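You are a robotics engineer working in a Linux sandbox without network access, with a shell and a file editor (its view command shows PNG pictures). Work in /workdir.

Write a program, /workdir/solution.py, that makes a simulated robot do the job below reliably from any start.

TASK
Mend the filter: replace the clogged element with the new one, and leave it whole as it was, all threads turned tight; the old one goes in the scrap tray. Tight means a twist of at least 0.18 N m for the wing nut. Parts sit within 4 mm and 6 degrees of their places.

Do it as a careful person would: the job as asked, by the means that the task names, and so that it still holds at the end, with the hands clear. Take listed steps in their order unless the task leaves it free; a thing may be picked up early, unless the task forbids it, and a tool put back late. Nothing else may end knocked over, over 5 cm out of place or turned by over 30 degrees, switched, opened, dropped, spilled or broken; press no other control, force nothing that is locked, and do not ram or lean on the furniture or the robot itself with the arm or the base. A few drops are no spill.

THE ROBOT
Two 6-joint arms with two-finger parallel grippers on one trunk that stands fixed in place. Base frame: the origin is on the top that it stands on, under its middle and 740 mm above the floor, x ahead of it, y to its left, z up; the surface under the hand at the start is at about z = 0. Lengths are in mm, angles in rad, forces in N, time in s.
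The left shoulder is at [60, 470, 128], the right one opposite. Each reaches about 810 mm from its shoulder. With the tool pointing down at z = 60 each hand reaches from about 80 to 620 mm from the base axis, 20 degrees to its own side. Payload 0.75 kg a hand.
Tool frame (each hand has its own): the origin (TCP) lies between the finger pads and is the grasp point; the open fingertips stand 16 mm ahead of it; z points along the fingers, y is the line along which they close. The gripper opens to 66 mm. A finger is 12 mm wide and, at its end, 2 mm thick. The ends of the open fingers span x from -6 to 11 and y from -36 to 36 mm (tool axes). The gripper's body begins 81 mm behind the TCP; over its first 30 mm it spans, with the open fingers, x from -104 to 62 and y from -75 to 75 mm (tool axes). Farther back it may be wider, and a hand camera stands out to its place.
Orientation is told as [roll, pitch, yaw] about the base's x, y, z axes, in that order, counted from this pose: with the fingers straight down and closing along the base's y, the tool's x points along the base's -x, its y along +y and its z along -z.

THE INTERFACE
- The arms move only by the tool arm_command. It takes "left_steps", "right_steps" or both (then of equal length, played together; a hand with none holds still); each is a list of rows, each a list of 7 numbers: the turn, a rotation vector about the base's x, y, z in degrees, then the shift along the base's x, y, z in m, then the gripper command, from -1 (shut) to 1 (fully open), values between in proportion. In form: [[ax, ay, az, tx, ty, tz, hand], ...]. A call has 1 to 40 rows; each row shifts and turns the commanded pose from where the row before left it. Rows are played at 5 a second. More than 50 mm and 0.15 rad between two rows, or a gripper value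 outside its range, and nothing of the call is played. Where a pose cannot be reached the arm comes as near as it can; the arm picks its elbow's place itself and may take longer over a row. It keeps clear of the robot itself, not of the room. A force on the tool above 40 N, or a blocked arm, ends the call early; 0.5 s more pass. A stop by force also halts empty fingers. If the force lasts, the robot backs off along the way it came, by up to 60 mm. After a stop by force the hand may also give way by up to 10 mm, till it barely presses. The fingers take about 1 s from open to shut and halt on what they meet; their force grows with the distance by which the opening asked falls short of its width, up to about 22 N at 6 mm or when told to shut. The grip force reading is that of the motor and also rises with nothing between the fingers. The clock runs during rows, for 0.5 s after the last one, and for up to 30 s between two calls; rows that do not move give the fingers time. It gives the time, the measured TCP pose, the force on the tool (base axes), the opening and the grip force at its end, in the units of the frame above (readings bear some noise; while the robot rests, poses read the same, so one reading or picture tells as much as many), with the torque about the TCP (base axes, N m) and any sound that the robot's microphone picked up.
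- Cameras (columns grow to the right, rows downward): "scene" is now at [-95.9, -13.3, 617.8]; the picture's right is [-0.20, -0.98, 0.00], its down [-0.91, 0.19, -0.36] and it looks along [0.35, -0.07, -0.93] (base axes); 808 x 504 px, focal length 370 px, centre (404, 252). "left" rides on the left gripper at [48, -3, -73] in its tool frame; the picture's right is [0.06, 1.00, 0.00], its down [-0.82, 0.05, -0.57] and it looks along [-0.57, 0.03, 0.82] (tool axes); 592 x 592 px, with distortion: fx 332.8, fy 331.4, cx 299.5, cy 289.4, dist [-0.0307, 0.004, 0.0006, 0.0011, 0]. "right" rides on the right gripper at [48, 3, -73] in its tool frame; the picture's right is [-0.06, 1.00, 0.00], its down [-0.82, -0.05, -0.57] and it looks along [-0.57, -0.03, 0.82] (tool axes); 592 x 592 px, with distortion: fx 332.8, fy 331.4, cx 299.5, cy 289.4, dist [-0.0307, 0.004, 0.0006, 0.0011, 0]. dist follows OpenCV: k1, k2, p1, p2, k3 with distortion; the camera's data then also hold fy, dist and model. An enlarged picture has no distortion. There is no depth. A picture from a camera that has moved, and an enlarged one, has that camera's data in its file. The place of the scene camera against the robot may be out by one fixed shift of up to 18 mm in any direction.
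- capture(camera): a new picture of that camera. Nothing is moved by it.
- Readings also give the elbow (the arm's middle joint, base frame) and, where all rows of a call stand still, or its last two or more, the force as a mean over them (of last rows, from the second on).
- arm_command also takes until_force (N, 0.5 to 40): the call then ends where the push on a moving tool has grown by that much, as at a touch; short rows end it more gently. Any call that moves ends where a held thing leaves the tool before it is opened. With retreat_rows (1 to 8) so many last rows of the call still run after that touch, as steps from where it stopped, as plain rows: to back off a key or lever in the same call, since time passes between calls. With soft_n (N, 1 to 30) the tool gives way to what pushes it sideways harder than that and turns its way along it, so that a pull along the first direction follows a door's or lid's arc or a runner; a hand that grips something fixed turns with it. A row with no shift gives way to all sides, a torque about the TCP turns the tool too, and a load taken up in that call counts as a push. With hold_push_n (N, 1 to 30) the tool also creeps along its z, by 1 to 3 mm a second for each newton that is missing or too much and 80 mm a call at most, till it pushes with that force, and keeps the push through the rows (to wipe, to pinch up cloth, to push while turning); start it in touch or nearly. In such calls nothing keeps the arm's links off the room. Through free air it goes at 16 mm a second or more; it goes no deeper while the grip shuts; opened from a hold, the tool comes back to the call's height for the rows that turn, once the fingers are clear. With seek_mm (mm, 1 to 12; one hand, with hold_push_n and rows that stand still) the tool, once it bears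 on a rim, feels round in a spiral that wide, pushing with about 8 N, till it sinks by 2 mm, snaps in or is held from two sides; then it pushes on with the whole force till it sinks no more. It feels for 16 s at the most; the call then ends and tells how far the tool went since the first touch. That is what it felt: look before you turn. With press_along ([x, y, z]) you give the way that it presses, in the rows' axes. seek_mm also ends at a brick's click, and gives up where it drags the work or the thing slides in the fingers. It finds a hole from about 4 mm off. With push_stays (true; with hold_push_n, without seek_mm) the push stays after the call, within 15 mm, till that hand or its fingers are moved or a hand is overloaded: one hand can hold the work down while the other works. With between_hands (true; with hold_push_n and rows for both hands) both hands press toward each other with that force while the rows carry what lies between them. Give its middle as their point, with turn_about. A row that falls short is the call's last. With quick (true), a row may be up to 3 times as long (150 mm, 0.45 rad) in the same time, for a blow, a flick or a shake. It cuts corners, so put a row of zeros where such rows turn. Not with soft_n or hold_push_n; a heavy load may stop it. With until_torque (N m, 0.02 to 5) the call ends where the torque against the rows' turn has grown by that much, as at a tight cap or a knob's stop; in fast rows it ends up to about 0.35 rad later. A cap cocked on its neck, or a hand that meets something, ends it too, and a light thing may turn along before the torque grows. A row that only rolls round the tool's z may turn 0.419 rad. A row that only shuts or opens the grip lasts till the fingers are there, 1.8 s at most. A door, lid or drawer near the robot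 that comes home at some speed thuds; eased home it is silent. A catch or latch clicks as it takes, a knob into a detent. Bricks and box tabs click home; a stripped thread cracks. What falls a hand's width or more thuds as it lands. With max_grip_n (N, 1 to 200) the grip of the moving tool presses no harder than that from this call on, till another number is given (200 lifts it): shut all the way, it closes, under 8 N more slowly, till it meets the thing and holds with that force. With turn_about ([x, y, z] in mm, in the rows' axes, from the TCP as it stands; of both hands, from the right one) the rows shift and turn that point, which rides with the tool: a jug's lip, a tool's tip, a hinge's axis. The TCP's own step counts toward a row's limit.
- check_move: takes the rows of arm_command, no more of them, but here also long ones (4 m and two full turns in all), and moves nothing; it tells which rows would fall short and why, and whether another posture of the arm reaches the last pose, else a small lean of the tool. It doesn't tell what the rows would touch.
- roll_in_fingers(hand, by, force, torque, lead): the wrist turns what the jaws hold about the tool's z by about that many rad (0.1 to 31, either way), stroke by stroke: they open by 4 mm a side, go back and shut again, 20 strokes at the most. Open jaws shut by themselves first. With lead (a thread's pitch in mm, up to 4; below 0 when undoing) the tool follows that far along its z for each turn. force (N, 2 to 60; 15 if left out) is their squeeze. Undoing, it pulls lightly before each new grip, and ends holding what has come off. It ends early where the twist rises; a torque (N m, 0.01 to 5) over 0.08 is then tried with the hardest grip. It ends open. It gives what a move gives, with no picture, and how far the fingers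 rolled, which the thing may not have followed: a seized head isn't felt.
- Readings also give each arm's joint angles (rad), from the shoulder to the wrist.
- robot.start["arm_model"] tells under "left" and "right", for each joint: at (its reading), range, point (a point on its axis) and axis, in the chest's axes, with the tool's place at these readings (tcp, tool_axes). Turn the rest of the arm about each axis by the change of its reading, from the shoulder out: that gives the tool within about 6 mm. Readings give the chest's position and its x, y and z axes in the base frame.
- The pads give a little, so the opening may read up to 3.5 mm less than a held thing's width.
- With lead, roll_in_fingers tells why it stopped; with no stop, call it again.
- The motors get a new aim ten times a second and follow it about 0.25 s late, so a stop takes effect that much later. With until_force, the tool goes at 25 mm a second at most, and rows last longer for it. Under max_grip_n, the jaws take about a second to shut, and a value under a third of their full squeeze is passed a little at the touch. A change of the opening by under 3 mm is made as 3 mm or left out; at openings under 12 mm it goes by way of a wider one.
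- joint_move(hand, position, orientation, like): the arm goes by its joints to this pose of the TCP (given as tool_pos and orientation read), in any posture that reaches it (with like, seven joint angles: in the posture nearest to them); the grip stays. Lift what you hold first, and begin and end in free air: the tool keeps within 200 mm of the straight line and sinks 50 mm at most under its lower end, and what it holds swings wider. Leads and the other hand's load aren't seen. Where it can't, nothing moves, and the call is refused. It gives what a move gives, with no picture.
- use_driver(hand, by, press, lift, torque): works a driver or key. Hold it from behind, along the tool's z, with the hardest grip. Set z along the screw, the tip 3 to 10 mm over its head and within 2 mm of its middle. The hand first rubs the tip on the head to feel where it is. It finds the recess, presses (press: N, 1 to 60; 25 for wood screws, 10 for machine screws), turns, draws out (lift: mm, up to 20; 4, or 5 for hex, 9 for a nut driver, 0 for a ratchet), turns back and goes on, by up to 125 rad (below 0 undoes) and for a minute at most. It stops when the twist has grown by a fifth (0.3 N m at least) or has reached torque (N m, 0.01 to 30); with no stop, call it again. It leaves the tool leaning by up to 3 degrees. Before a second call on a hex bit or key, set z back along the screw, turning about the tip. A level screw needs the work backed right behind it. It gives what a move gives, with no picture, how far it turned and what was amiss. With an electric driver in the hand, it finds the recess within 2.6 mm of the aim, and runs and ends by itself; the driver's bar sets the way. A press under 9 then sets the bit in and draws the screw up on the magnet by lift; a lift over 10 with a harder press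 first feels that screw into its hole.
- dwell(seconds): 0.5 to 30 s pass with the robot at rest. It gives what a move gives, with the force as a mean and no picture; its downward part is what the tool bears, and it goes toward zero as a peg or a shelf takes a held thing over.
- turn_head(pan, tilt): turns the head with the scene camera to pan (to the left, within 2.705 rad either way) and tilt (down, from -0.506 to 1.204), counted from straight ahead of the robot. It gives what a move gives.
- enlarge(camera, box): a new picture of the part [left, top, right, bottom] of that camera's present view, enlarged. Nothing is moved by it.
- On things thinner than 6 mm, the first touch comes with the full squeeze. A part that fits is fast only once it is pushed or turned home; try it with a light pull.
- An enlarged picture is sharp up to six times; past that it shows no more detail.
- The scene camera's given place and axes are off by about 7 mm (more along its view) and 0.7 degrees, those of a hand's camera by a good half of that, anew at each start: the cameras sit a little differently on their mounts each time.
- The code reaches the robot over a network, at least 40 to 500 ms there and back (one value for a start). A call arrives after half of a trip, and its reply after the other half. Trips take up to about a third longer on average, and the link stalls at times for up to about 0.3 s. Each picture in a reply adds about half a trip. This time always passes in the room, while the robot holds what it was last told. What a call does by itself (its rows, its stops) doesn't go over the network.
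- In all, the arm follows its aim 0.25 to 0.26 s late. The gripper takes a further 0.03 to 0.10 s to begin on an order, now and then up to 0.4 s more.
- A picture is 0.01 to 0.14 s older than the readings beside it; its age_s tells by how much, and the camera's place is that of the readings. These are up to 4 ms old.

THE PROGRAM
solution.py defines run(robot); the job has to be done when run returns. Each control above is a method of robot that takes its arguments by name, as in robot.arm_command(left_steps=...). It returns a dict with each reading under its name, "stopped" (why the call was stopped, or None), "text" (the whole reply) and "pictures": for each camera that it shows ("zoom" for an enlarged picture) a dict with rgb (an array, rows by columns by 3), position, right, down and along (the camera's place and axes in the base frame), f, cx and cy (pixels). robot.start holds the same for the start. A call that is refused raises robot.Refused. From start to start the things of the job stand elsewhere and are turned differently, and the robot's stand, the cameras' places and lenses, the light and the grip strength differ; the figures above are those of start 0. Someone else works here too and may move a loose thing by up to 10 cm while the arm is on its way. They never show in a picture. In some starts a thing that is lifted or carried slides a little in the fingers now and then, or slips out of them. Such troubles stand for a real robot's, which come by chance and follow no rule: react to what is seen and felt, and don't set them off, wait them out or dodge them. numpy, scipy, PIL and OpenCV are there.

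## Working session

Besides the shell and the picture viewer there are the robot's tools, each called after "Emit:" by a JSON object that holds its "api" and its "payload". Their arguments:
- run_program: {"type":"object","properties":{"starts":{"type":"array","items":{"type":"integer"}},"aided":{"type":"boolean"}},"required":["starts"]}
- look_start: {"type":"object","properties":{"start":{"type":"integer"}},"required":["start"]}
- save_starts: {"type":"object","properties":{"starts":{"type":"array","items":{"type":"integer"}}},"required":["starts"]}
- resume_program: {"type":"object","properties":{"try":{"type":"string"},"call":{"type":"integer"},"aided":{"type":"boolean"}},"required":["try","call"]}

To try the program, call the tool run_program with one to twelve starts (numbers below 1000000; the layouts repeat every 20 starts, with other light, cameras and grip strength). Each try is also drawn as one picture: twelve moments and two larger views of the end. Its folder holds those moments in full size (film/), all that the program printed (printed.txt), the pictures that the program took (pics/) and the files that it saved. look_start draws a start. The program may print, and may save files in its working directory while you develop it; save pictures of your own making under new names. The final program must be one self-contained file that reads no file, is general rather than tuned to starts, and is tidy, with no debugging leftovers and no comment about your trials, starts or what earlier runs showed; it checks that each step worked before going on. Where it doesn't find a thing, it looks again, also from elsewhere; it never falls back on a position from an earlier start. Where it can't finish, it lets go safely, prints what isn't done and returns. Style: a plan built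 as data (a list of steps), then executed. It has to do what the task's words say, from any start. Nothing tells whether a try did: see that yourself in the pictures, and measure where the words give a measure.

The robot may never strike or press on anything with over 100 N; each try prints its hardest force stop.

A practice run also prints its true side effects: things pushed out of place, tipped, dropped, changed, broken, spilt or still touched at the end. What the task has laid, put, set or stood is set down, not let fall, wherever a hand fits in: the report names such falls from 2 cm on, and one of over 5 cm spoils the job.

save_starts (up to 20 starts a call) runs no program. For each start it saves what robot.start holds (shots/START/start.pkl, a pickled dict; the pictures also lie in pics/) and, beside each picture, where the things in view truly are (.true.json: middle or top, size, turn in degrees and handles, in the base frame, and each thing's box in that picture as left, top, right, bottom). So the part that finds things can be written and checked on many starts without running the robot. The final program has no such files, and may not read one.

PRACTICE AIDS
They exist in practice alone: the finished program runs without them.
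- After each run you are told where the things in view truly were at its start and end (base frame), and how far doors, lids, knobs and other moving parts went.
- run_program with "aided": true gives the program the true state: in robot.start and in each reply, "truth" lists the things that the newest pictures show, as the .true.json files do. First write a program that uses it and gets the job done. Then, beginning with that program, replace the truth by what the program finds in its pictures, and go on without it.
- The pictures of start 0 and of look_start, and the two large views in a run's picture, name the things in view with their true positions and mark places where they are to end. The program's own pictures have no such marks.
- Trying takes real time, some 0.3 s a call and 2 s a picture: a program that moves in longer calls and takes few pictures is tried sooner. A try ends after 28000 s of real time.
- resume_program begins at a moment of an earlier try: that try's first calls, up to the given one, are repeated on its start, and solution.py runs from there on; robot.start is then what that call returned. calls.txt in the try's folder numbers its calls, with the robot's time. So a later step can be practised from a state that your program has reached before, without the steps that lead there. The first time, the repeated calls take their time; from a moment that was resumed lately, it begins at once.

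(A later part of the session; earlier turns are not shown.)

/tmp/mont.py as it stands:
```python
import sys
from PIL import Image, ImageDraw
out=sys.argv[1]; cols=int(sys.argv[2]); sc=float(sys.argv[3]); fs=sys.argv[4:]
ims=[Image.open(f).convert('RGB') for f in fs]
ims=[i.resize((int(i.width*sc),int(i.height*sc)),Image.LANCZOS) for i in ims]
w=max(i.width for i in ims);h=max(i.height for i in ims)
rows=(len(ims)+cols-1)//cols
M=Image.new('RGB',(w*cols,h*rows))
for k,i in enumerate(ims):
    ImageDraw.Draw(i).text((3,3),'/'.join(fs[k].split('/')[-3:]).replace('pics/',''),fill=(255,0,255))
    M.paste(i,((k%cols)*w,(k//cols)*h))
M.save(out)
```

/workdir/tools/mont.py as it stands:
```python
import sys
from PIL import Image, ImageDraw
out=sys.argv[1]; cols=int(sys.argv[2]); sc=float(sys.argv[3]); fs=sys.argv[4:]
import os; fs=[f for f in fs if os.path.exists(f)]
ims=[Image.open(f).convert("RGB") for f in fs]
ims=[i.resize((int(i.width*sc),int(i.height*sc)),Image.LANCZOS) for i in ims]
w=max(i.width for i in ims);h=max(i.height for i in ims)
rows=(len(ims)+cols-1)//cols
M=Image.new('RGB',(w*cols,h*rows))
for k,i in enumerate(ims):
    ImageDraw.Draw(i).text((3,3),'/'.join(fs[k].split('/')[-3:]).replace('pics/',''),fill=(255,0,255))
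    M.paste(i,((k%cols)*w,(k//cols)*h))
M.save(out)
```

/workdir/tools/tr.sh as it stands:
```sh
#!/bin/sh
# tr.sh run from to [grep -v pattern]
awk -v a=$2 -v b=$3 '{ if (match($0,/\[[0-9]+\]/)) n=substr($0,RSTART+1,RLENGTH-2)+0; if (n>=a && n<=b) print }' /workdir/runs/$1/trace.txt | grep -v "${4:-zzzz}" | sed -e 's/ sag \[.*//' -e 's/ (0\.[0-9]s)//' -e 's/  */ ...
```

Emit:
{"api": "run_program", "payload": {"starts": [56,63,66,75,76,77,78,79,80,81,82,84], "aided": true}}

```text
start 56: the program ran to its end; ended at 793 s after 553 calls; force stops 0; side effects: none; picture: runs/027_start56/film.png
truly, at the start (base frame, mm): new element middle [190.0, -188.0, 33.0], turned -71.0 degrees; filter cover middle [350.0, -50.0, 110.0], turned -90.0 degrees; wing nut middle [350.0, -50.0, 156.0], turned -90.0 degrees; scrap tray top [350.0, 220.0, 4.0], turned -90.0 degrees; scrap tray middle [350.0, 220.0, 15.0], turned -90.0 degrees; diesel filter leaflet middle [563.0, -16.0, 133.0], turned -89.0 degrees
truly, at the end (base frame, mm): filter cover middle [351.0, -50.0, 110.0], turned -90.0 degrees; wing nut middle [350.0, -50.0, 156.0], turned -134.0 degrees; clogged element middle [357.0, 218.0, 37.0], turned -72.0 degrees; scrap tray top [350.0, 220.0, 4.0], turned -90.0 degrees; scrap tray middle [350.0, 220.0, 15.0], turned -90.0 degrees
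[548] ! twist_home True M 0.54 friction 0.09
[553] Done: the filter is mended.
[553] END calls 553 sim 793.2 real 689 cpu 34

start 63: the program ran to its end; ended at 931 s after 523 calls; force stops 0; side effects: none; picture: runs/027_start63/film.png
truly, at the start (base frame, mm): new element middle [151.0, -200.0, 33.0], turned -95.0 degrees; filter cover middle [150.0, 0.0, 110.0], turned -90.0 degrees; wing nut middle [150.0, 0.0, 156.0], turned -90.0 degrees; scrap tray top [150.0, 270.0, 4.0], turned -90.0 degrees; diesel filter leaflet middle [374.0, 65.0, 133.0], turned -80.0 degrees; scrap tray middle [150.0, 270.0, 15.0], turned -90.0 degrees
truly, at the end (base frame, mm): new element middle [149.0, 0.0, 73.0], turned -94.0 degrees; filter cover middle [150.0, 1.0, 110.0], turned -89.0 degrees; wing nut middle [150.0, 0.0, 156.0], turned -98.0 degrees; clogged element middle [153.0, 268.0, 37.0], turned -89.0 degrees; scrap tray top [150.0, 270.0, 4.0], turned -90.0 degrees; scrap tray middle [150.0, 270.0, 15.0], turned -90.0 degrees; spray can middle [460.0, 560.0, 100.0], turned -90.0 degrees; fuel filter box middle [470.0, -455.0, 45.0], turned -93.0 degrees; fuel filter box middle [460.0, -550.0, 45.0], turned -85.0 degrees
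[518] ! twist_home True M 0.48 friction 0.11
[523] Done: the filter is mended.
[523] END calls 523 sim 930.8 real 764 cpu 30

start 66: the program ran to its end; ended at 753 s after 518 calls; force stops 0; side effects: none; picture: runs/027_start66/film.png
truly, at the start (base frame, mm): new element middle [357.0, -138.0, 33.0], turned 122.0 degrees; filter cover middle [250.0, 50.0, 110.0], turned -90.0 degrees; wing nut middle [250.0, 50.0, 156.0], turned -90.0 degrees; scrap tray top [250.0, 320.0, 4.0], turned -90.0 degrees; scrap tray middle [250.0, 320.0, 15.0], turned -90.0 degrees; diesel filter leaflet middle [514.0, 73.0, 133.0], turned -89.0 degrees; fuel filter box middle [560.0, -500.0, 45.0], turned -85.0 degrees; fuel filter box middle [570.0, -405.0, 45.0], turned -93.0 degrees
truly, at the end (base frame, mm): new element middle [250.0, 49.0, 73.0], turned 152.0 degrees; filter cover middle [250.0, 50.0, 110.0], turned -90.0 degrees; wing nut middle [250.0, 50.0, 156.0], turned -145.0 degrees; clogged element middle [248.0, 321.0, 37.0], turned -60.0 degrees; scrap tray top [250.0, 320.0, 4.0], turned -90.0 degrees; scrap tray middle [250.0, 320.0, 15.0], turned -90.0 degrees
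[513] ! twist_home True M 0.61 friction 0.12
[518] Done: the filter is mended.
[518] END calls 518 sim 753.4 real 649 cpu 31

start 75: the program ran to its end; ended at 804 s after 505 calls; force stops 0; side effects: none; picture: runs/027_start75/film.png
truly, at the start (base frame, mm): new element middle [268.0, -185.0, 33.0], turned 78.0 degrees; filter cover middle [300.0, -50.0, 110.0], turned -90.0 degrees; wing nut middle [300.0, -50.0, 156.0], turned -90.0 degrees; scrap tray top [300.0, 220.0, 4.0], turned -90.0 degrees; diesel filter leaflet middle [513.0, -111.0, 133.0], turned -84.0 degrees; scrap tray middle [300.0, 220.0, 15.0], turned -90.0 degrees
truly, at the end (base frame, mm): new element middle [301.0, -49.0, 73.0], turned 94.0 degrees; filter cover middle [301.0, -50.0, 110.0], turned -90.0 degrees; wing nut middle [300.0, -50.0, 156.0], turned 30.0 degrees; clogged element middle [309.0, 216.0, 37.0], turned -73.0 degrees; scrap tray top [300.0, 220.0, 4.0], turned -90.0 degrees; scrap tray middle [300.0, 220.0, 15.0], turned -90.0 degrees
[500] ! twist_home True M 0.64 friction 0.10
[505] Done: the filter is mended.
[505] END calls 505 sim 803.7 real 671 cpu 32

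start 76: the program ran to its end; ended at 795 s after 563 calls; force stops 0; side effects: none; picture: runs/027_start76/film.png
truly, at the start (base frame, mm): new element middle [190.0, -188.0, 33.0], turned -71.0 degrees; filter cover middle [350.0, -50.0, 110.0], turned -90.0 degrees; wing nut middle [350.0, -50.0, 156.0], turned -90.0 degrees; scrap tray top [350.0, 220.0, 4.0], turned -90.0 degrees; scrap tray middle [350.0, 220.0, 15.0], turned -90.0 degrees; diesel filter leaflet middle [563.0, -16.0, 133.0], turned -89.0 degrees
truly, at the end (base frame, mm): new element middle [350.0, -51.0, 73.0], turned -71.0 degrees; filter cover middle [350.0, -49.0, 110.0], turned -88.0 degrees; wing nut middle [350.0, -50.0, 156.0], turned 49.0 degrees; clogged element middle [357.0, 220.0, 37.0], turned -73.0 degrees; scrap tray top [350.0, 220.0, 4.0], turned -90.0 degrees; scrap tray middle [350.0, 220.0, 15.0], turned -90.0 degrees
[215]   the arm does not reach so far
[215]   the arm does not reach so far
[215]   the arm does not reach so far
[558] ! twist_home True M 0.49 friction 0.10
[563] Done: the filter is mended.
[563] END calls 563 sim 795.3 real 704 cpu 33

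start 77: the program ran to its end; ended at 928 s after 594 calls; force stops 0; side effects: none; picture: runs/027_start77/film.png
truly, at the start (base frame, mm): new element middle [122.0, -128.0, 33.0], turned -46.0 degrees; filter cover middle [200.0, 0.0, 110.0], turned -90.0 degrees; wing nut middle [200.0, 0.0, 156.0], turned -90.0 degrees; scrap tray top [200.0, 270.0, 4.0], turned -90.0 degrees; scrap tray middle [200.0, 270.0, 15.0], turned -90.0 degrees; fuel filter box middle [520.0, -455.0, 45.0], turned -93.0 degrees; fuel filter box middle [510.0, -550.0, 45.0], turned -85.0 degrees; diesel filter leaflet middle [416.0, -118.0, 133.0], turned -90.0 degrees
truly, at the end (base frame, mm): filter cover middle [201.0, 0.0, 110.0], turned 148.0 degrees; wing nut middle [200.0, 0.0, 156.0], turned -119.0 degrees; clogged element middle [200.0, 273.0, 37.0], turned -61.0 degrees; scrap tray top [200.0, 274.0, 4.0], turned -90.0 degrees; scrap tray middle [200.0, 274.0, 15.0], turned -90.0 degrees; spray can middle [510.0, 560.0, 100.0], turned -90.0 degrees; fuel filter box middle [520.0, -455.0, 45.0], turned -93.0 degrees; fuel filter box middle [510.0, -550.0, 45.0], turned -85.0 degrees
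[319]   the cover is not where it was
[337]   the cover has slipped out of the fingers
[589] ! twist_home True M 0.59 friction 0.13
[594] Done: the filter is mended.
[594] END calls 594 sim 928.2 real 811 cpu 37

start 78: the program ran to its end; ended at 356 s after 231 calls; force stops 0; side effects: none; picture: runs/027_start78/film.png
truly, at the start (base frame, mm): new element middle [271.0, -183.0, 33.0], turned 34.0 degrees; filter cover middle [250.0, -50.0, 110.0], turned -90.0 degrees; wing nut middle [250.0, -50.0, 156.0], turned -90.0 degrees; scrap tray top [250.0, 220.0, 4.0], turned -90.0 degrees; diesel filter leaflet middle [479.0, -20.0, 133.0], turned -91.0 degrees; scrap tray middle [250.0, 220.0, 15.0], turned -90.0 degrees
truly, at the end (base frame, mm): new element middle [271.0, -183.0, 33.0], turned 34.0 degrees; hold-down spring middle [136.0, -18.0, 8.0], turned -45.0 degrees; filter cover middle [136.0, -241.0, 34.0], turned -87.0 degrees; wing nut middle [97.0, -98.0, 12.0], turned -90.0 degrees; clogged element middle [248.0, -51.0, 73.0], turned -90.0 degrees; scrap tray top [250.0, 220.0, 4.0], turned -90.0 degrees; scrap tray middle [250.0, 220.0, 15.0], turned -90.0 degrees
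[226]   the arm does not reach so far
[226]   the arm does not reach so far
[226]   the arm does not reach so far
[226]   the arm does not reach so far
[226]   the arm does not reach so far
[226]   the arm does not reach so far
[226]   the arm does not reach so far
[226]   the arm does not reach so far
[226]   the arm does not reach so far
[226]   the arm does not reach so far
[226] Not done: put the clogged element in the scrap tray; fit the new element; put the spring back; put the cover back; put the wing nut on; tighten the wing nut; take the hands clear
[226]   the arm does not reach so far
[226]   the arm does not reach so far
[226]   the arm does not reach so far
[226]   there is no free place for the clogged element
[226]   there is no free place for the clogged element
[226]   there is no free place for the clogged element
[226]   there is no free place for the clogged element
[226]   there is no free place for the clogged element
[226]   there is no free place for the clogged element
[226]   there is no free place for the clogged element
[231] END calls 231 sim 355.4 real 283 cpu 26

start 79: the program ran to its end; ended at 794 s after 575 calls; force stops 0; side effects: none; picture: runs/027_start79/film.png
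truly, at the start (base frame, mm): new element middle [154.0, -323.0, 33.0], turned -74.0 degrees; filter cover middle [200.0, 0.0, 110.0], turned -90.0 degrees; wing nut middle [200.0, 0.0, 156.0], turned -90.0 degrees; scrap tray top [200.0, 270.0, 4.0], turned -90.0 degrees; diesel filter leaflet middle [455.0, -123.0, 133.0], turned -90.0 degrees; scrap tray middle [200.0, 270.0, 15.0], turned -90.0 degrees; fuel filter box middle [520.0, -455.0, 45.0], turned -93.0 degrees
truly, at the end (base frame, mm): filter cover middle [200.0, 1.0, 110.0], turned -89.0 degrees; wing nut middle [200.0, 0.0, 156.0], turned 94.0 degrees; clogged element middle [203.0, 272.0, 37.0], turned -75.0 degrees; scrap tray top [200.0, 270.0, 4.0], turned -90.0 degrees; scrap tray middle [200.0, 270.0, 15.0], turned -90.0 degrees; spray can middle [510.0, 560.0, 100.0], turned -90.0 degrees; fuel filter box middle [520.0, -455.0, 45.0], turned -93.0 degrees
[570] ! twist_home True M 0.48 friction 0.09
[575] Done: the filter is mended.
[575] END calls 575 sim 793.7 real 673 cpu 31

start 80: the program ran to its end; ended at 800 s after 539 calls; force stops 0; side effects: none; picture: runs/027_start80/film.png
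truly, at the start (base frame, mm): new element middle [42.0, -318.0, 33.0], turned 135.0 degrees; filter cover middle [150.0, -100.0, 110.0], turned -90.0 degrees; wing nut middle [150.0, -100.0, 156.0], turned -90.0 degrees; scrap tray top [150.0, 170.0, 4.0], turned -90.0 degrees; spray can middle [460.0, 460.0, 100.0], turned -90.0 degrees; fuel filter box middle [470.0, -555.0, 45.0], turned -93.0 degrees; fuel filter box middle [460.0, -650.0, 45.0], turned -85.0 degrees; diesel filter leaflet middle [363.0, -208.0, 133.0], turned -81.0 degrees
truly, at the end (base frame, mm): filter cover middle [150.0, -101.0, 110.0], turned -120.0 degrees; wing nut middle [150.0, -100.0, 156.0], turned -138.0 degrees; clogged element middle [153.0, 155.0, 37.0], turned -92.0 degrees; spray can middle [460.0, 460.0, 100.0], turned -90.0 degrees; diesel filter leaflet middle [363.0, -208.0, 133.0], turned -81.0 degrees; fuel filter box middle [470.0, -555.0, 45.0], turned -93.0 degrees; scrap tray middle [150.0, 170.0, 15.0], turned -90.0 degrees; fuel filter box middle [460.0, -650.0, 45.0], turned -85.0 degrees
[337]   the cover is not where it was
[534] ! twist_home True M 0.58 friction 0.11
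[539] Done: the filter is mended.
[539] END calls 539 sim 800.0 real 681 cpu 36

start 81: the program ran to its end; ended at 781 s after 524 calls; force stops 0; side effects: none; picture: runs/027_start81/film.png
truly, at the start (base frame, mm): new element middle [141.0, -156.0, 33.0], turned 17.0 degrees; filter cover middle [150.0, 0.0, 110.0], turned -90.0 degrees; wing nut middle [150.0, 0.0, 156.0], turned -90.0 degrees; scrap tray top [150.0, 270.0, 4.0], turned -90.0 degrees; diesel filter leaflet middle [385.0, -85.0, 133.0], turned -89.0 degrees; scrap tray middle [150.0, 270.0, 15.0], turned -90.0 degrees
truly, at the end (base frame, mm): filter cover middle [150.0, -1.0, 110.0], turned -90.0 degrees; wing nut middle [150.0, 0.0, 156.0], turned 50.0 degrees; clogged element middle [155.0, 269.0, 37.0], turned -89.0 degrees; scrap tray top [150.0, 270.0, 4.0], turned -90.0 degrees; scrap tray middle [150.0, 270.0, 15.0], turned -90.0 degrees; spray can middle [460.0, 560.0, 100.0], turned -90.0 degrees; fuel filter box middle [470.0, -455.0, 45.0], turned -93.0 degrees; fuel filter box middle [460.0, -550.0, 45.0], turned -85.0 degrees
[519] ! twist_home True M 0.52 friction 0.12
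[524] Done: the filter is mended.
[524] END calls 524 sim 780.5 real 660 cpu 30

start 82: the program ran to its end; ended at 782 s after 521 calls; force stops 0; side effects: none; picture: runs/027_start82/film.png
truly, at the start (base frame, mm): new element middle [194.0, -181.0, 33.0], turned -36.0 degrees; filter cover middle [250.0, 100.0, 110.0], turned -90.0 degrees; wing nut middle [250.0, 100.0, 156.0], turned -90.0 degrees; scrap tray top [250.0, 370.0, 4.0], turned -90.0 degrees; scrap tray middle [250.0, 370.0, 15.0], turned -90.0 degrees; diesel filter leaflet middle [452.0, 42.0, 133.0], turned -80.0 degrees; fuel filter box middle [560.0, -450.0, 45.0], turned -85.0 degrees; fuel filter box middle [570.0, -355.0, 45.0], turned -93.0 degrees
truly, at the end (base frame, mm): filter cover middle [249.0, 100.0, 110.0], turned -90.0 degrees; wing nut middle [250.0, 100.0, 156.0], turned -70.0 degrees; clogged element middle [251.0, 371.0, 37.0], turned -60.0 degrees; scrap tray top [250.0, 370.0, 4.0], turned -90.0 degrees; scrap tray middle [250.0, 370.0, 15.0], turned -90.0 degrees
[516] ! twist_home True M 0.49 friction 0.11
[521] Done: the filter is mended.
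[521] END calls 521 sim 782.3 real 677 cpu 29

start 84: the program ran to its end; ended at 863 s after 541 calls; force stops 0; side effects: none; picture: runs/027_start84/film.png
truly, at the start (base frame, mm): new element middle [105.0, -48.0, 33.0], turned 96.0 degrees; filter cover middle [250.0, 0.0, 110.0], turned -90.0 degrees; wing nut middle [250.0, 0.0, 156.0], turned -90.0 degrees; scrap tray top [250.0, 270.0, 4.0], turned -90.0 degrees; scrap tray middle [250.0, 270.0, 15.0], turned -90.0 degrees; fuel filter box middle [570.0, -455.0, 45.0], turned -93.0 degrees; fuel filter box middle [560.0, -550.0, 45.0], turned -85.0 degrees; spray can middle [560.0, 560.0, 100.0], turned -90.0 degrees
truly, at the end (base frame, mm): filter cover middle [250.0, 0.0, 110.0], turned -105.0 degrees; wing nut middle [250.0, 0.0, 156.0], turned -86.0 degrees; clogged element middle [252.0, 267.0, 37.0], turned -76.0 degrees; scrap tray top [250.0, 270.0, 4.0], turned -90.0 degrees; scrap tray middle [250.0, 270.0, 15.0], turned -90.0 degrees
[536] ! twist_home True M 0.48 friction 0.09
[541] Done: the filter is mended.
[541] END calls 541 sim 863.3 real 719 cpu 29
```

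```bash
cd /workdir && W=230 sh tools/tr.sh 027_start78 195 232; echo; W=230 sh tools/tr.sh 027_start76 195 225
```

```text
 [195] 282s ease_to True miss [0.1 0.4 1.7] r at [235.6 -50.3 126.6] yaw 75 J6 -0.05 o 66.0 F [0.6 0.2 1. ] M [-0.05, 0.08, 0.0] off [-10.3 -0.8 -5. ]
 [196] 283s settle miss [ 0.3 -0.1 -0.2] r at [235.8 -50.8 124.7] yaw 75 J6 -0.06 o 66.0 F [ 1.7 7. -0.9] M [0.04, -0.06, -0.06] off [-10.3 -0.8 -5. ]
 [197] 283s pin share 0.89 moved [ 0.2 0. -0.5] at [235.7 -50.8 -0.5] tilt [0. 0.] yaw -0 
 [197] 283s sight spring share 0.82 moved [ 0. 0.1 -0.5] at [235.5 -50.6 105.9] tilt [-0.3 0.2] yaw -0 TRUE[197] [250.0, -50.0] z[106.0, 122.0] yaw-90.0 tilt0
 [197] 283s settle miss [ 0.1 -0.1 0.8] r at [235.6 -50.9 125.2] yaw 75 J6 -0.06 o 66.0 F [ 1.7 7. -0.9] M [0.04, -0.06, -0.06] off [-10.5 -0.9 -4.5]
 [199] 286s opening r at [236. -51.5 125.7] yaw 75 J6 -0.06 o 27.9 F [-0.7 -3.2 0.1] M [0.07, -0.02, 0.02] off [-10.5 -0.9 -4.5]
 [201] 289s see_load spring share 0.74 moved [-0.5 0.5 -0.3] at [-1.2 0.4 19.5] tilt [0.5 0.2] yaw 76 TRUE[201] [251.0, -49.0] z[170.0, 186.0] yaw-91.0 tilt0
 [201] 289s see_load spring share 0.74 moved [-0.5 0.4 -0.2] at [-1.2 0.4 19.5] tilt [0.5 0.5] yaw 76 TRUE[201] [251.0, -49.0] z[170.0, 186.0] yaw-91.0 tilt0
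 landing {'onward': True} (array([120., -20., 0.]), 0, 120)
 [202] 294s cross miss [-2. -0.3 0.4] r at [119. -21.1 100. ] yaw 120 J6 -0.57 o 27.9 F [0.7 0.3 1.5] M [-0.09, 0.04, -0.09] load [118.1 -20.4 80.5] [-0.2 -0.2] off [-10.5 -0.9 -4.5]
 [203] 294s see_load spring share 0.73 moved [-0.5 -0.1 0.9] at [-1.7 0.3 20.4] tilt [0.5 0.6] yaw 76 TRUE[203] [133.0, -19.0] z[80.0, 96.0] yaw-45.0 tilt1
 [203] 294s see_load spring share 0.74 moved [-0.9 0.3 0.6] at [-1.6 0.2 20.4] tilt [0.4 0.8] yaw 75 TRUE[203] [133.0, -19.0] z[80.0, 96.0] yaw-45.0 tilt1
 [204] 296s settle miss [ 1.7 0.3 -1.1] r at [122.8 -21. 33.5] yaw 120 J6 -0.59 o 27.9 F [ 0.6 -0.1 3. ] M [-0.09, -0.06, -0.06] load [121.7 -19.6 13.1] [-0.3 -0.7] off [-10.5 -0.9 -4.5]
 [205] STOP row 8 (right hand): UF | [] [132.8, -19.3, 24.7] [-0.8, -0.1, 0.3] [-0.11, -0.09, -0.04]
 [206] STOP row 2 (right hand): UF | [] [133.5, -18.1, 24.5] [0.0, 0.6, 0.2] [0.04, 0.02, 0.01]
 [206] 300s touch_down True r at [123. -19. 20.] yaw 120 J6 -0.59 o 27.9 F [0. 0.6 0.2] M [0.04, 0.02, 0.01] load [121.9 -17.4 -0.4] [-0.3 -1.3] off [-10.5 -0.9 -4.5]
 [207] 301s opening r at [123.2 -20.1 20. ] yaw 120 J6 -0.59 o 66.0 F [1.3 0.4 0.4] M [-0.03, 0.05, 0.02] load [122.2 -18.6 -0.4] [-0.3 -1. ] off [-10.5 -0.9 -4.5]
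 [210] 304s sight spring share 0.71 moved [-0.7 -0.1 0.3] at [121.1 -18. 0.3] tilt [ 0.4 -0.3] yaw 46 TRUE[210] [136.0, -18.0] z[0.0, 16.0] yaw-45.0 tilt0
 [210] 304s sight spring share 0.72 moved [-0.6 -0.1 0.3] at [121.1 -18. 0.3] tilt [ 0.4 -0.2] yaw -0 TRUE[210] [136.0, -18.0] z[0.0, 16.0] yaw-45.0 tilt0
 [210] 304s sight spring share 0.24 moved [ 1.3 0. -1.5] at [121. -10.1 12.4] tilt 89 yaw -74 TRUE[210] [136.0, -18.0] z[0.0, 16.0] yaw-45.0 tilt0
put the clogged element in the scrap tray
=== STEP 5 at call 210, t=304.0
 [211] 312s cross miss [-3.3 -1.3 1.5] r at [ 196.1 -434.6 346.6] yaw 45 J6 -0.44 o 66.0 F [-1.9 0.7 -4.2] M [-0.02, 0.03, -0.08] off [-10.5 -0.9 -4.9]
 [213] 312s search_table share 0.77 moved [ 3.8 -2. -5. ] at [237.5 215.6 -5. ] tilt [-0.1 -0.2] yaw 0 
 route clogged element [235.5 -50.7 40. ] tilt 0 yaw -0 [237.5 215.6 4. ] ('left', 14, -75)
 [214] 320s cross miss [-0.7 0.5 -3.3] l at [223.1 -6.7 224.7] yaw -75 J6 -0.09 o 66.0 F [-2.4 8.5 -4.5] M [-0.07, -0.03, 0.08] off [-10.5 -0.9 -4.5]
 [215] 320s pin share 0.74 moved [ 7.6 6.8 -2.9] at [243.2 -41.4 -2.9] tilt [-0.1 -2.1] yaw -2 
 [215] 320s sight clogged element share 0.68 moved [-1.6 4.1 2.3] at [233.7 -46.2 42.3] tilt [ 0.3 -0.7] yaw -8 TRUE[215] [250.0, -50.0] z[40.0, 106.0] yaw-90.0 tilt0
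 [216] 323s settle miss [-0.3 -0.4 -1.6] l at [235.2 -51.2 132.8] yaw -75 J6 -0.14 o 66.0 F [-4.6 9.3 -1.3] M [0.09, -0.02, 0.08] off [-19.1 -2.5 -3. ]
 [217] 323s pin share 0.72 moved [-0.1 0.8 -2.2] at [235.3 -50. -2.2] tilt [0.1 0.1] yaw -0 
 [217] 323s sight clogged element share 0.64 moved [-1.1 2.4 -2. ] at [234.4 -48.1 40.3] tilt [ 0.1 -0.3] yaw 6 TRUE[217] [250.0, -50.0] z[40.0, 106.0] yaw-90.0 tilt0
 [221] 329s ease_to True miss [-0.2 -0.3 -0.3] l at [235.3 -51. 103.7] yaw -75 J6 -0.15 o 66.0 F [-0.6 -2. 1.7] M [0.09, 0.1, -0.03] off [-19.2 -3.4 -0.9]
 [221] 329s settle miss [-0.2 -0.3 -0.3] l at [235.3 -51. 103.7] yaw -75 J6 -0.15 o 66.0 F [-0.6 -2. 1.7] M [0.09, 0.1, -0.03] off [-19.2 -3.4 -0.9]
 [222] 329s pin share 0.76 moved [-0.6 2. -0.6] at [234.6 -40.9 -0.1] tilt [ 0.2 -6.4] yaw 2 
 [222] 329s sight clogged element share 0.59 moved [-1.1 3.8 0.8] at [234.3 -48.4 41.2] tilt [0.2 2.6] yaw 2 TRUE[222] [250.0, -50.0] z[40.0, 106.0] yaw-90.0 tilt0
 [224] 332s settle miss [-0.5 -0.4 -0.6] l at [235. -51.2 104.2] yaw -75 J6 -0.09 o 66.0 F [-0.5 -0.1 1.7] M [-0.03, -0.06, 0.08] off [-18.6 -1.6 -0.3]
 [226] 334s opening l at [234.2 -50.7 104.4] yaw -75 J6 -0.09 o 55.0 F [-1.2 6.7 0. ] M [-0.08, -0.02, -0.01] off [-18.6 -1.6 -0.3]
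 the arm does not reach so far
 landing {'onward': True} (array([80., 80., 0.]), 14, -90)
 the arm does not reach so far
 landing {'onward': True} (array([ 60., 160., 0.]), 14, -90)
 the arm does not reach so far
 landing {'onward': True} (array([-20., 140., 0.]), 14, -105)
 the arm does not reach so far
 landing {'onward': True} (array([ 40., 240., 0.]), 14, -120)
 the arm does not reach so far
 landing {'onward': True} (array([-40., 220., 0.]), 14, -105)
 the arm does not reach so far
 landing {'onward': True} (array([400., 280., 0.]), 14, -30)
 the arm does not reach so far
 landing {'onward': True} (array([420., 360., 0.]), 14, -15)
 the arm does not reach so far
 landing {'onward': True} (array([280., 400., 0.]), 14, -15)
 the arm does not reach so far
 landing {'onward': True} (array([480., 300., 0.]), 14, -30)
 the arm does not reach so far
Not done: put the clogged element in the scrap tray; fit the new element; put the spring back; put the cover back; put the wing nut on; tighten the wing nut; take the hands clear
=== STEP 11 at call 226, t=333.8
 landing {'onward': True} (array([360., 420., 0.]), 14, -15)
 the arm does not reach so far
 landing {'onward': True} (array([440., 440., 0.]), 14, 0)
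 the arm does not reach so far
 landing {'onward': True} (array([500., 380., 0.]), 14, -15)
 the arm does not reach so far
 landing {'onward': True} None
 landing {'onward': False} None
 there is no free place for the clogged element
 landing {'onward': True} None
 landing {'onward': False} None
 there is no free place for the clogged element
 landing {'onward': True} None
 landing {'onward': False} None
 there is no free place for the clogged element
 landing {'onward': True} None
 landing {'onward': False} None
 there is no free place for the clogged element
 landing {'onward': True} None
 landing {'onward': False} None
 there is no free place for the clogged element
 landing {'onward': True} None
 landing {'onward': False} None
 there is no free place for the clogged element
 landing {'onward': True} None
 landing {'onward': False} None
 there is no free place for the clogged element
=== STEP 11 at call 226, t=333.8
 [227] STOP row 1 (left hand): UF | [] [253.1, -50.0, 104.4] [-2.2, 5.9, -0.2] [-0.14, -0.04, -0.03]
 [227] 345s touch_down True l at [234.5 -51.6 104.1] yaw -75 J6 -0.09 o 55.0 F [-2.2 5.9 -0.2] M [-0.14, -0.04, -0.03] load [234.3 -52.3 40.9] [0.3 0.4] off [-18.6 -1.6 -0.3]
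 [228] 346s opening l at [234.2 -50.9 104.2] yaw -75 J6 -0.09 o 66.0 F [-1.2 4.8 -1.8] M [-0.09, -0.04, 0.02] load [233.9 -51.3 41. ] [0.3 0.1] off [-18.6 -1.6 -0.3]
 [231] 355s cross miss [-7.1 1.2 4.1] l at [184.2 432. 353.8] yaw -45 J6 -0.51 o 66.0 F [-0.5 -1.5 -3.7] M [-0.05, -0.04, 0.07] off [-18.6 -1.6 -0.3]
END calls 231 sim 355.4 real 283 cpu 26

 [195] STOP row 3 (right hand): UF | [] [248.4, -286.7, 20.8] [-0.4, -1.7, -0.7] [0.09, -0.11, 0.04]
 [195] 268s touch_down True r at [ 240.4 -281.6 19.8] yaw 90 J6 -0.83 o 27.2 F [-0.4 -1.7 -0.7] M [0.09, -0.11, 0.04] load [ 240.4 -280.3 -0.5] [-0. -0.] off [-8. 5.1 -1. ]
 [196] 269s opening r at [ 239.9 -282. 19.7] yaw 90 J6 -0.83 o 66.0 F [-1.2 -1.3 0. ] M [0.04, -0.04, -0.01] load [ 239.9 -280.8 -0.6] [0.1 0.1] off [-8. 5.1 -1. ]
 [199] 272s sight spring share 0.81 moved [-0.2 0.1 -0.2] at [ 240.2 -280.3 -0.2] tilt [0.1 0.2] yaw 29 TRUE[199] [249.0, -287.0] z[0.0, 16.0] yaw-60.0 tilt0
put the clogged element in the scrap tray
=== STEP 5 at call 199, t=271.8
 [200] 276s cross miss [-0.3 -1.1 2. ] r at [ 201.7 -428.5 351.2] yaw 45 J6 -0.58 o 66.0 F [-2.1 0.3 -3.9] M [0.06, -0.07, -0.04] off [-8. 5.1 -0.8]
 [202] 276s search_table share 0.77 moved [ 5.2 -1.5 -5.1] at [343.7 223.6 -5.1] tilt [ 0.2 -0.1] yaw 0 
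 route clogged element [341.2 -43.8 40. ] tilt 0 yaw 0 [343.7 223.6 4. ] ('left', 21, -60)
 [203] 285s cross miss [-0.9 0.7 -0.7] l at [307.1 14.4 227.3] yaw -60 J6 0.02 o 66.0 F [-4.3 8.7 -4.2] M [-0.03, -0.05, 0.08] off [-8. 5.1 -1. ]
 [204] 285s pin share 0.88 moved [ 8.9 -12.8 9. ] at [354.8 -58. 9.2] tilt [-3.9 1.2] yaw 2 
 [204] 285s sight clogged element share 0.71 moved [-1.2 2.3 1.6] at [340.1 -41.8 41.6] tilt [-0.3 0.5] yaw 17 TRUE[204] [350.0, -50.0] z[40.0, 106.0] yaw-90.0 tilt0
 [205] 288s settle miss [ 0.6 0. -1.7] l at [341.7 -43.7 131.9] yaw -60 J6 0.12 o 66.0 F [-5. 8.8 -1.2] M [0.07, 0.03, -0.01] off [-3.9 16.3 -6. ]
 [206] 288s pin share 0.71 moved [-2.3 -3.9 -0.1] at [338.1 -47.1 -0.1] tilt [ 0.7 -0.5] yaw -1 
 [206] 288s sight clogged element share 0.56 moved [-1.6 2.3 -1.2] at [339.9 -42. 40.4] tilt [-0.6 0.9] yaw 1 TRUE[206] [350.0, -50.0] z[40.0, 106.0] yaw-90.0 tilt0
 [210] 294s ease_to True miss [-0. -0.4 -1.4] l at [341.1 -44.2 103.5] yaw -60 J6 0.11 o 66.0 F [-1.1 0.6 1.6] M [-0.03, -0.08, 0.0] off [-2.4 20.7 -5.9]
 [210] 294s settle miss [-0. -0.4 -1.4] l at [341.1 -44.2 103.5] yaw -60 J6 0.11 o 66.0 F [-1.1 0.6 1.6] M [-0.03, -0.08, 0.0] off [-2.4 20.7 -5.9]
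 [211] 294s pin share 0.70 moved [-0.5 0. -0.4] at [340.5 -43.7 -0.4] tilt [ 0.1 -0.1] yaw -0 
 [211] 294s sight clogged element share 0.52 moved [-2. 3.1 -0. ] at [339.7 -41.2 40.4] tilt [-1. 0.9] yaw -0 TRUE[211] [350.0, -50.0] z[40.0, 106.0] yaw-90.0 tilt0
 [211] 294s settle miss [ 0.4 -0.4 -1. ] l at [341.6 -44.2 103.9] yaw -60 J6 0.11 o 66.0 F [-1.1 0.6 1.6] M [-0.03, -0.08, 0.0] off [-1.9 20.7 -5.5]
 [213] 297s opening l at [341.5 -42.6 102.7] yaw -60 J6 0.11 o 55.0 F [-1.6 3.5 0.3] M [0.08, 0.06, -0.04] off [-1.9 20.7 -5.5]
 [215] 301s see_load clogged element share 0.69 moved [ 1. -0.1 1. ] at [21.4 -0. 59.9] tilt [-18.9 -0.2] yaw -57 TRUE[215] [349.0, -51.0] z[166.0, 232.0] yaw-92.0 tilt0
 [215] 301s see_load clogged element share 0.69 moved [ 1. -0.1 1. ] at [21.4 -0. 59.9] tilt [-18.9 -0.2] yaw -57 TRUE[215] [349.0, -51.0] z[166.0, 232.0] yaw-92.0 tilt0
 the arm does not reach so far
 landing {'onward': True} (array([180., 100., 0.]), 21, -75)
 the arm does not reach so far
 landing {'onward': True} (array([160., 180., 0.]), 21, -75)
 the arm does not reach so far
 landing {'onward': True} (array([100., 120., 0.]), 21, -90)
 [216] 306s cross miss [1.9 0.9 1.4] l at [102. 121.4 145.8] yaw -90 J6 -0.08 o 55.0 F [1.6 0.1 1.5] M [-0.02, -0.01, -0.03] load [102. 119.7 82.2] [-0.2 1.9] off [-1.9 20.7 -5.5]
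 [217] 306s see_load clogged element share 0.68 moved [ 0. -0.1 -0.1] at [21.4 -0.1 59.8] tilt [-18.9 -0.1] yaw -57 TRUE[217] [112.0, 114.0] z[83.0, 150.0] yaw-119.0 tilt1
 [217] 306s see_load clogged element share 0.67 moved [ 1.1 -0.2 0.9] at [21.4 -0.1 59.8] tilt [-18.9 -0.1] yaw -57 TRUE[217] [112.0, 114.0] z[83.0, 150.0] yaw-119.0 tilt1
 [218] 309s settle miss [-0.4 -0.3 2. ] l at [ 99.8 120.2 80.3] yaw -90 J6 -0.06 o 55.0 F [ 1. -0.3 2.2] M [0.06, 0.03, -0.02] load [ 99.8 118.5 16.8] [-0.2 1.9] off [-1.9 20.7 -5.5]
 [219] STOP row 10 (left hand): UF | [] [102.1, 97.2, 68.0] [0.2, -0.7, 0.4] [-0.17, -0.11, 0.0]
 [220] STOP row 3 (left hand): UF | [] [102.1, 93.7, 68.0] [-0.3, -0.1, -0.5] [-0.14, -0.07, 0.02]
 [220] 312s touch_down True l at [100.2 114.4 62.5] yaw -90 J6 -0.08 o 55.0 F [-0.3 -0.1 -0.5] M [-0.14, -0.07, 0.02] load [ 99.9 111.5 -1. ] [0.1 3. ] off [-1.9 20.7 -5.5]
 [221] 314s opening l at [100.2 117.2 61.3] yaw -90 J6 -0.07 o 66.0 F [ 0.2 2.7 -0.7] M [-0.06, 0.0, 0.0] load [ 99.8 115.2 -2.2] [0.1 2.2] off [-1.9 20.7 -5.5]
 [224] 316s sight clogged element share 0.60 moved [ 1.4 -1.7 -1. ] at [101.3 112. -1. ] tilt [0.2 1.8] yaw -28 TRUE[224] [113.0, 108.0] z[0.0, 66.0] yaw-118.0 tilt0
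 [224] 316s sight clogged element share 0.61 moved [ 1.5 -1.8 -1.1] at [101.3 112. -1. ] tilt [0.2 1.7] yaw -0 TRUE[224] [113.0, 108.0] z[0.0, 66.0] yaw-118.0 tilt0
 [224] 316s sight clogged element share 0.20 moved [ -1.8 -12.4 0.8] at [122.6 80.1 28.6] tilt 90 yaw 138 TRUE[224] [113.0, 108.0] z[0.0, 66.0] yaw-118.0 tilt0
 [225] 323s cross miss [ 0.8 -1.5 0.2] l at [208.9 451.5 345.8] yaw -45 J6 -0.47 o 66.0 F [-2.3 0.2 -4.4] M [0.02, 0.0, 0.08] off [-1.9 20.7 -4.4]
```

View /workdir/runs/027_start78/film.png

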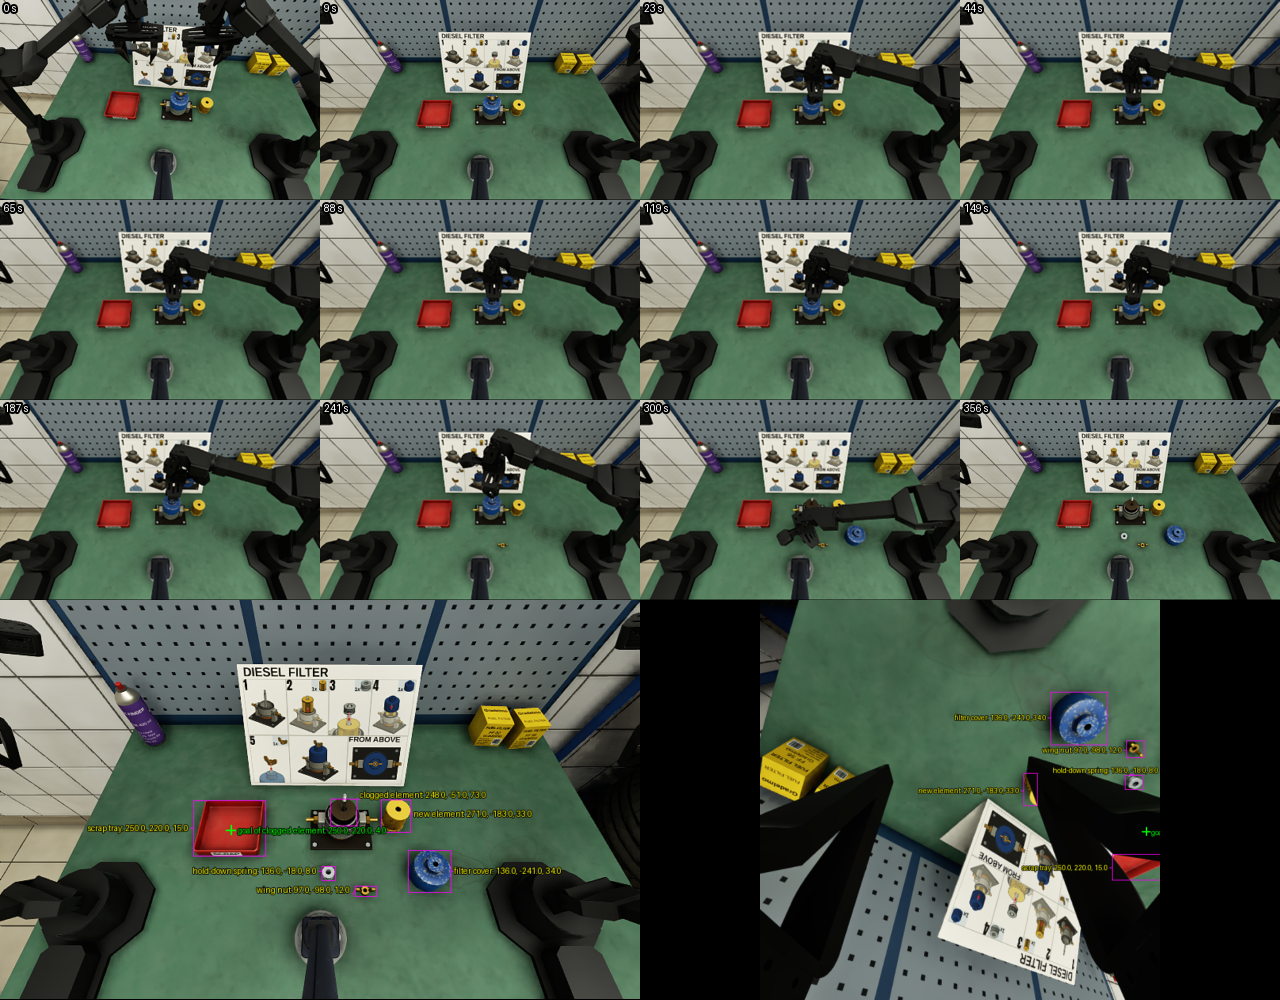

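```bash
cd /workdir && cat dev/env.py | head -80; ls runs/027_start78/dbg | tail -8; python3 tools/mont.py /tmp/m.png 3 0.8 runs/027_start78/dbg/0215*pin* runs/027_start78/dbg/0217*pin* runs/027_start78/dbg/0222*pin*
```

```text
import glob
for _f in sorted(glob.glob('/workdir/src/*.py')): exec(open(_f).read())
exec(open('/workdir/dev/util.py').read())
0210_078_sight.jpg
0213_079_search_table.jpg
0215_080_pin.jpg
0215_081_sight.jpg
0217_082_pin.jpg
0217_083_sight.jpg
0222_084_pin.jpg
0222_085_sight.jpg
```

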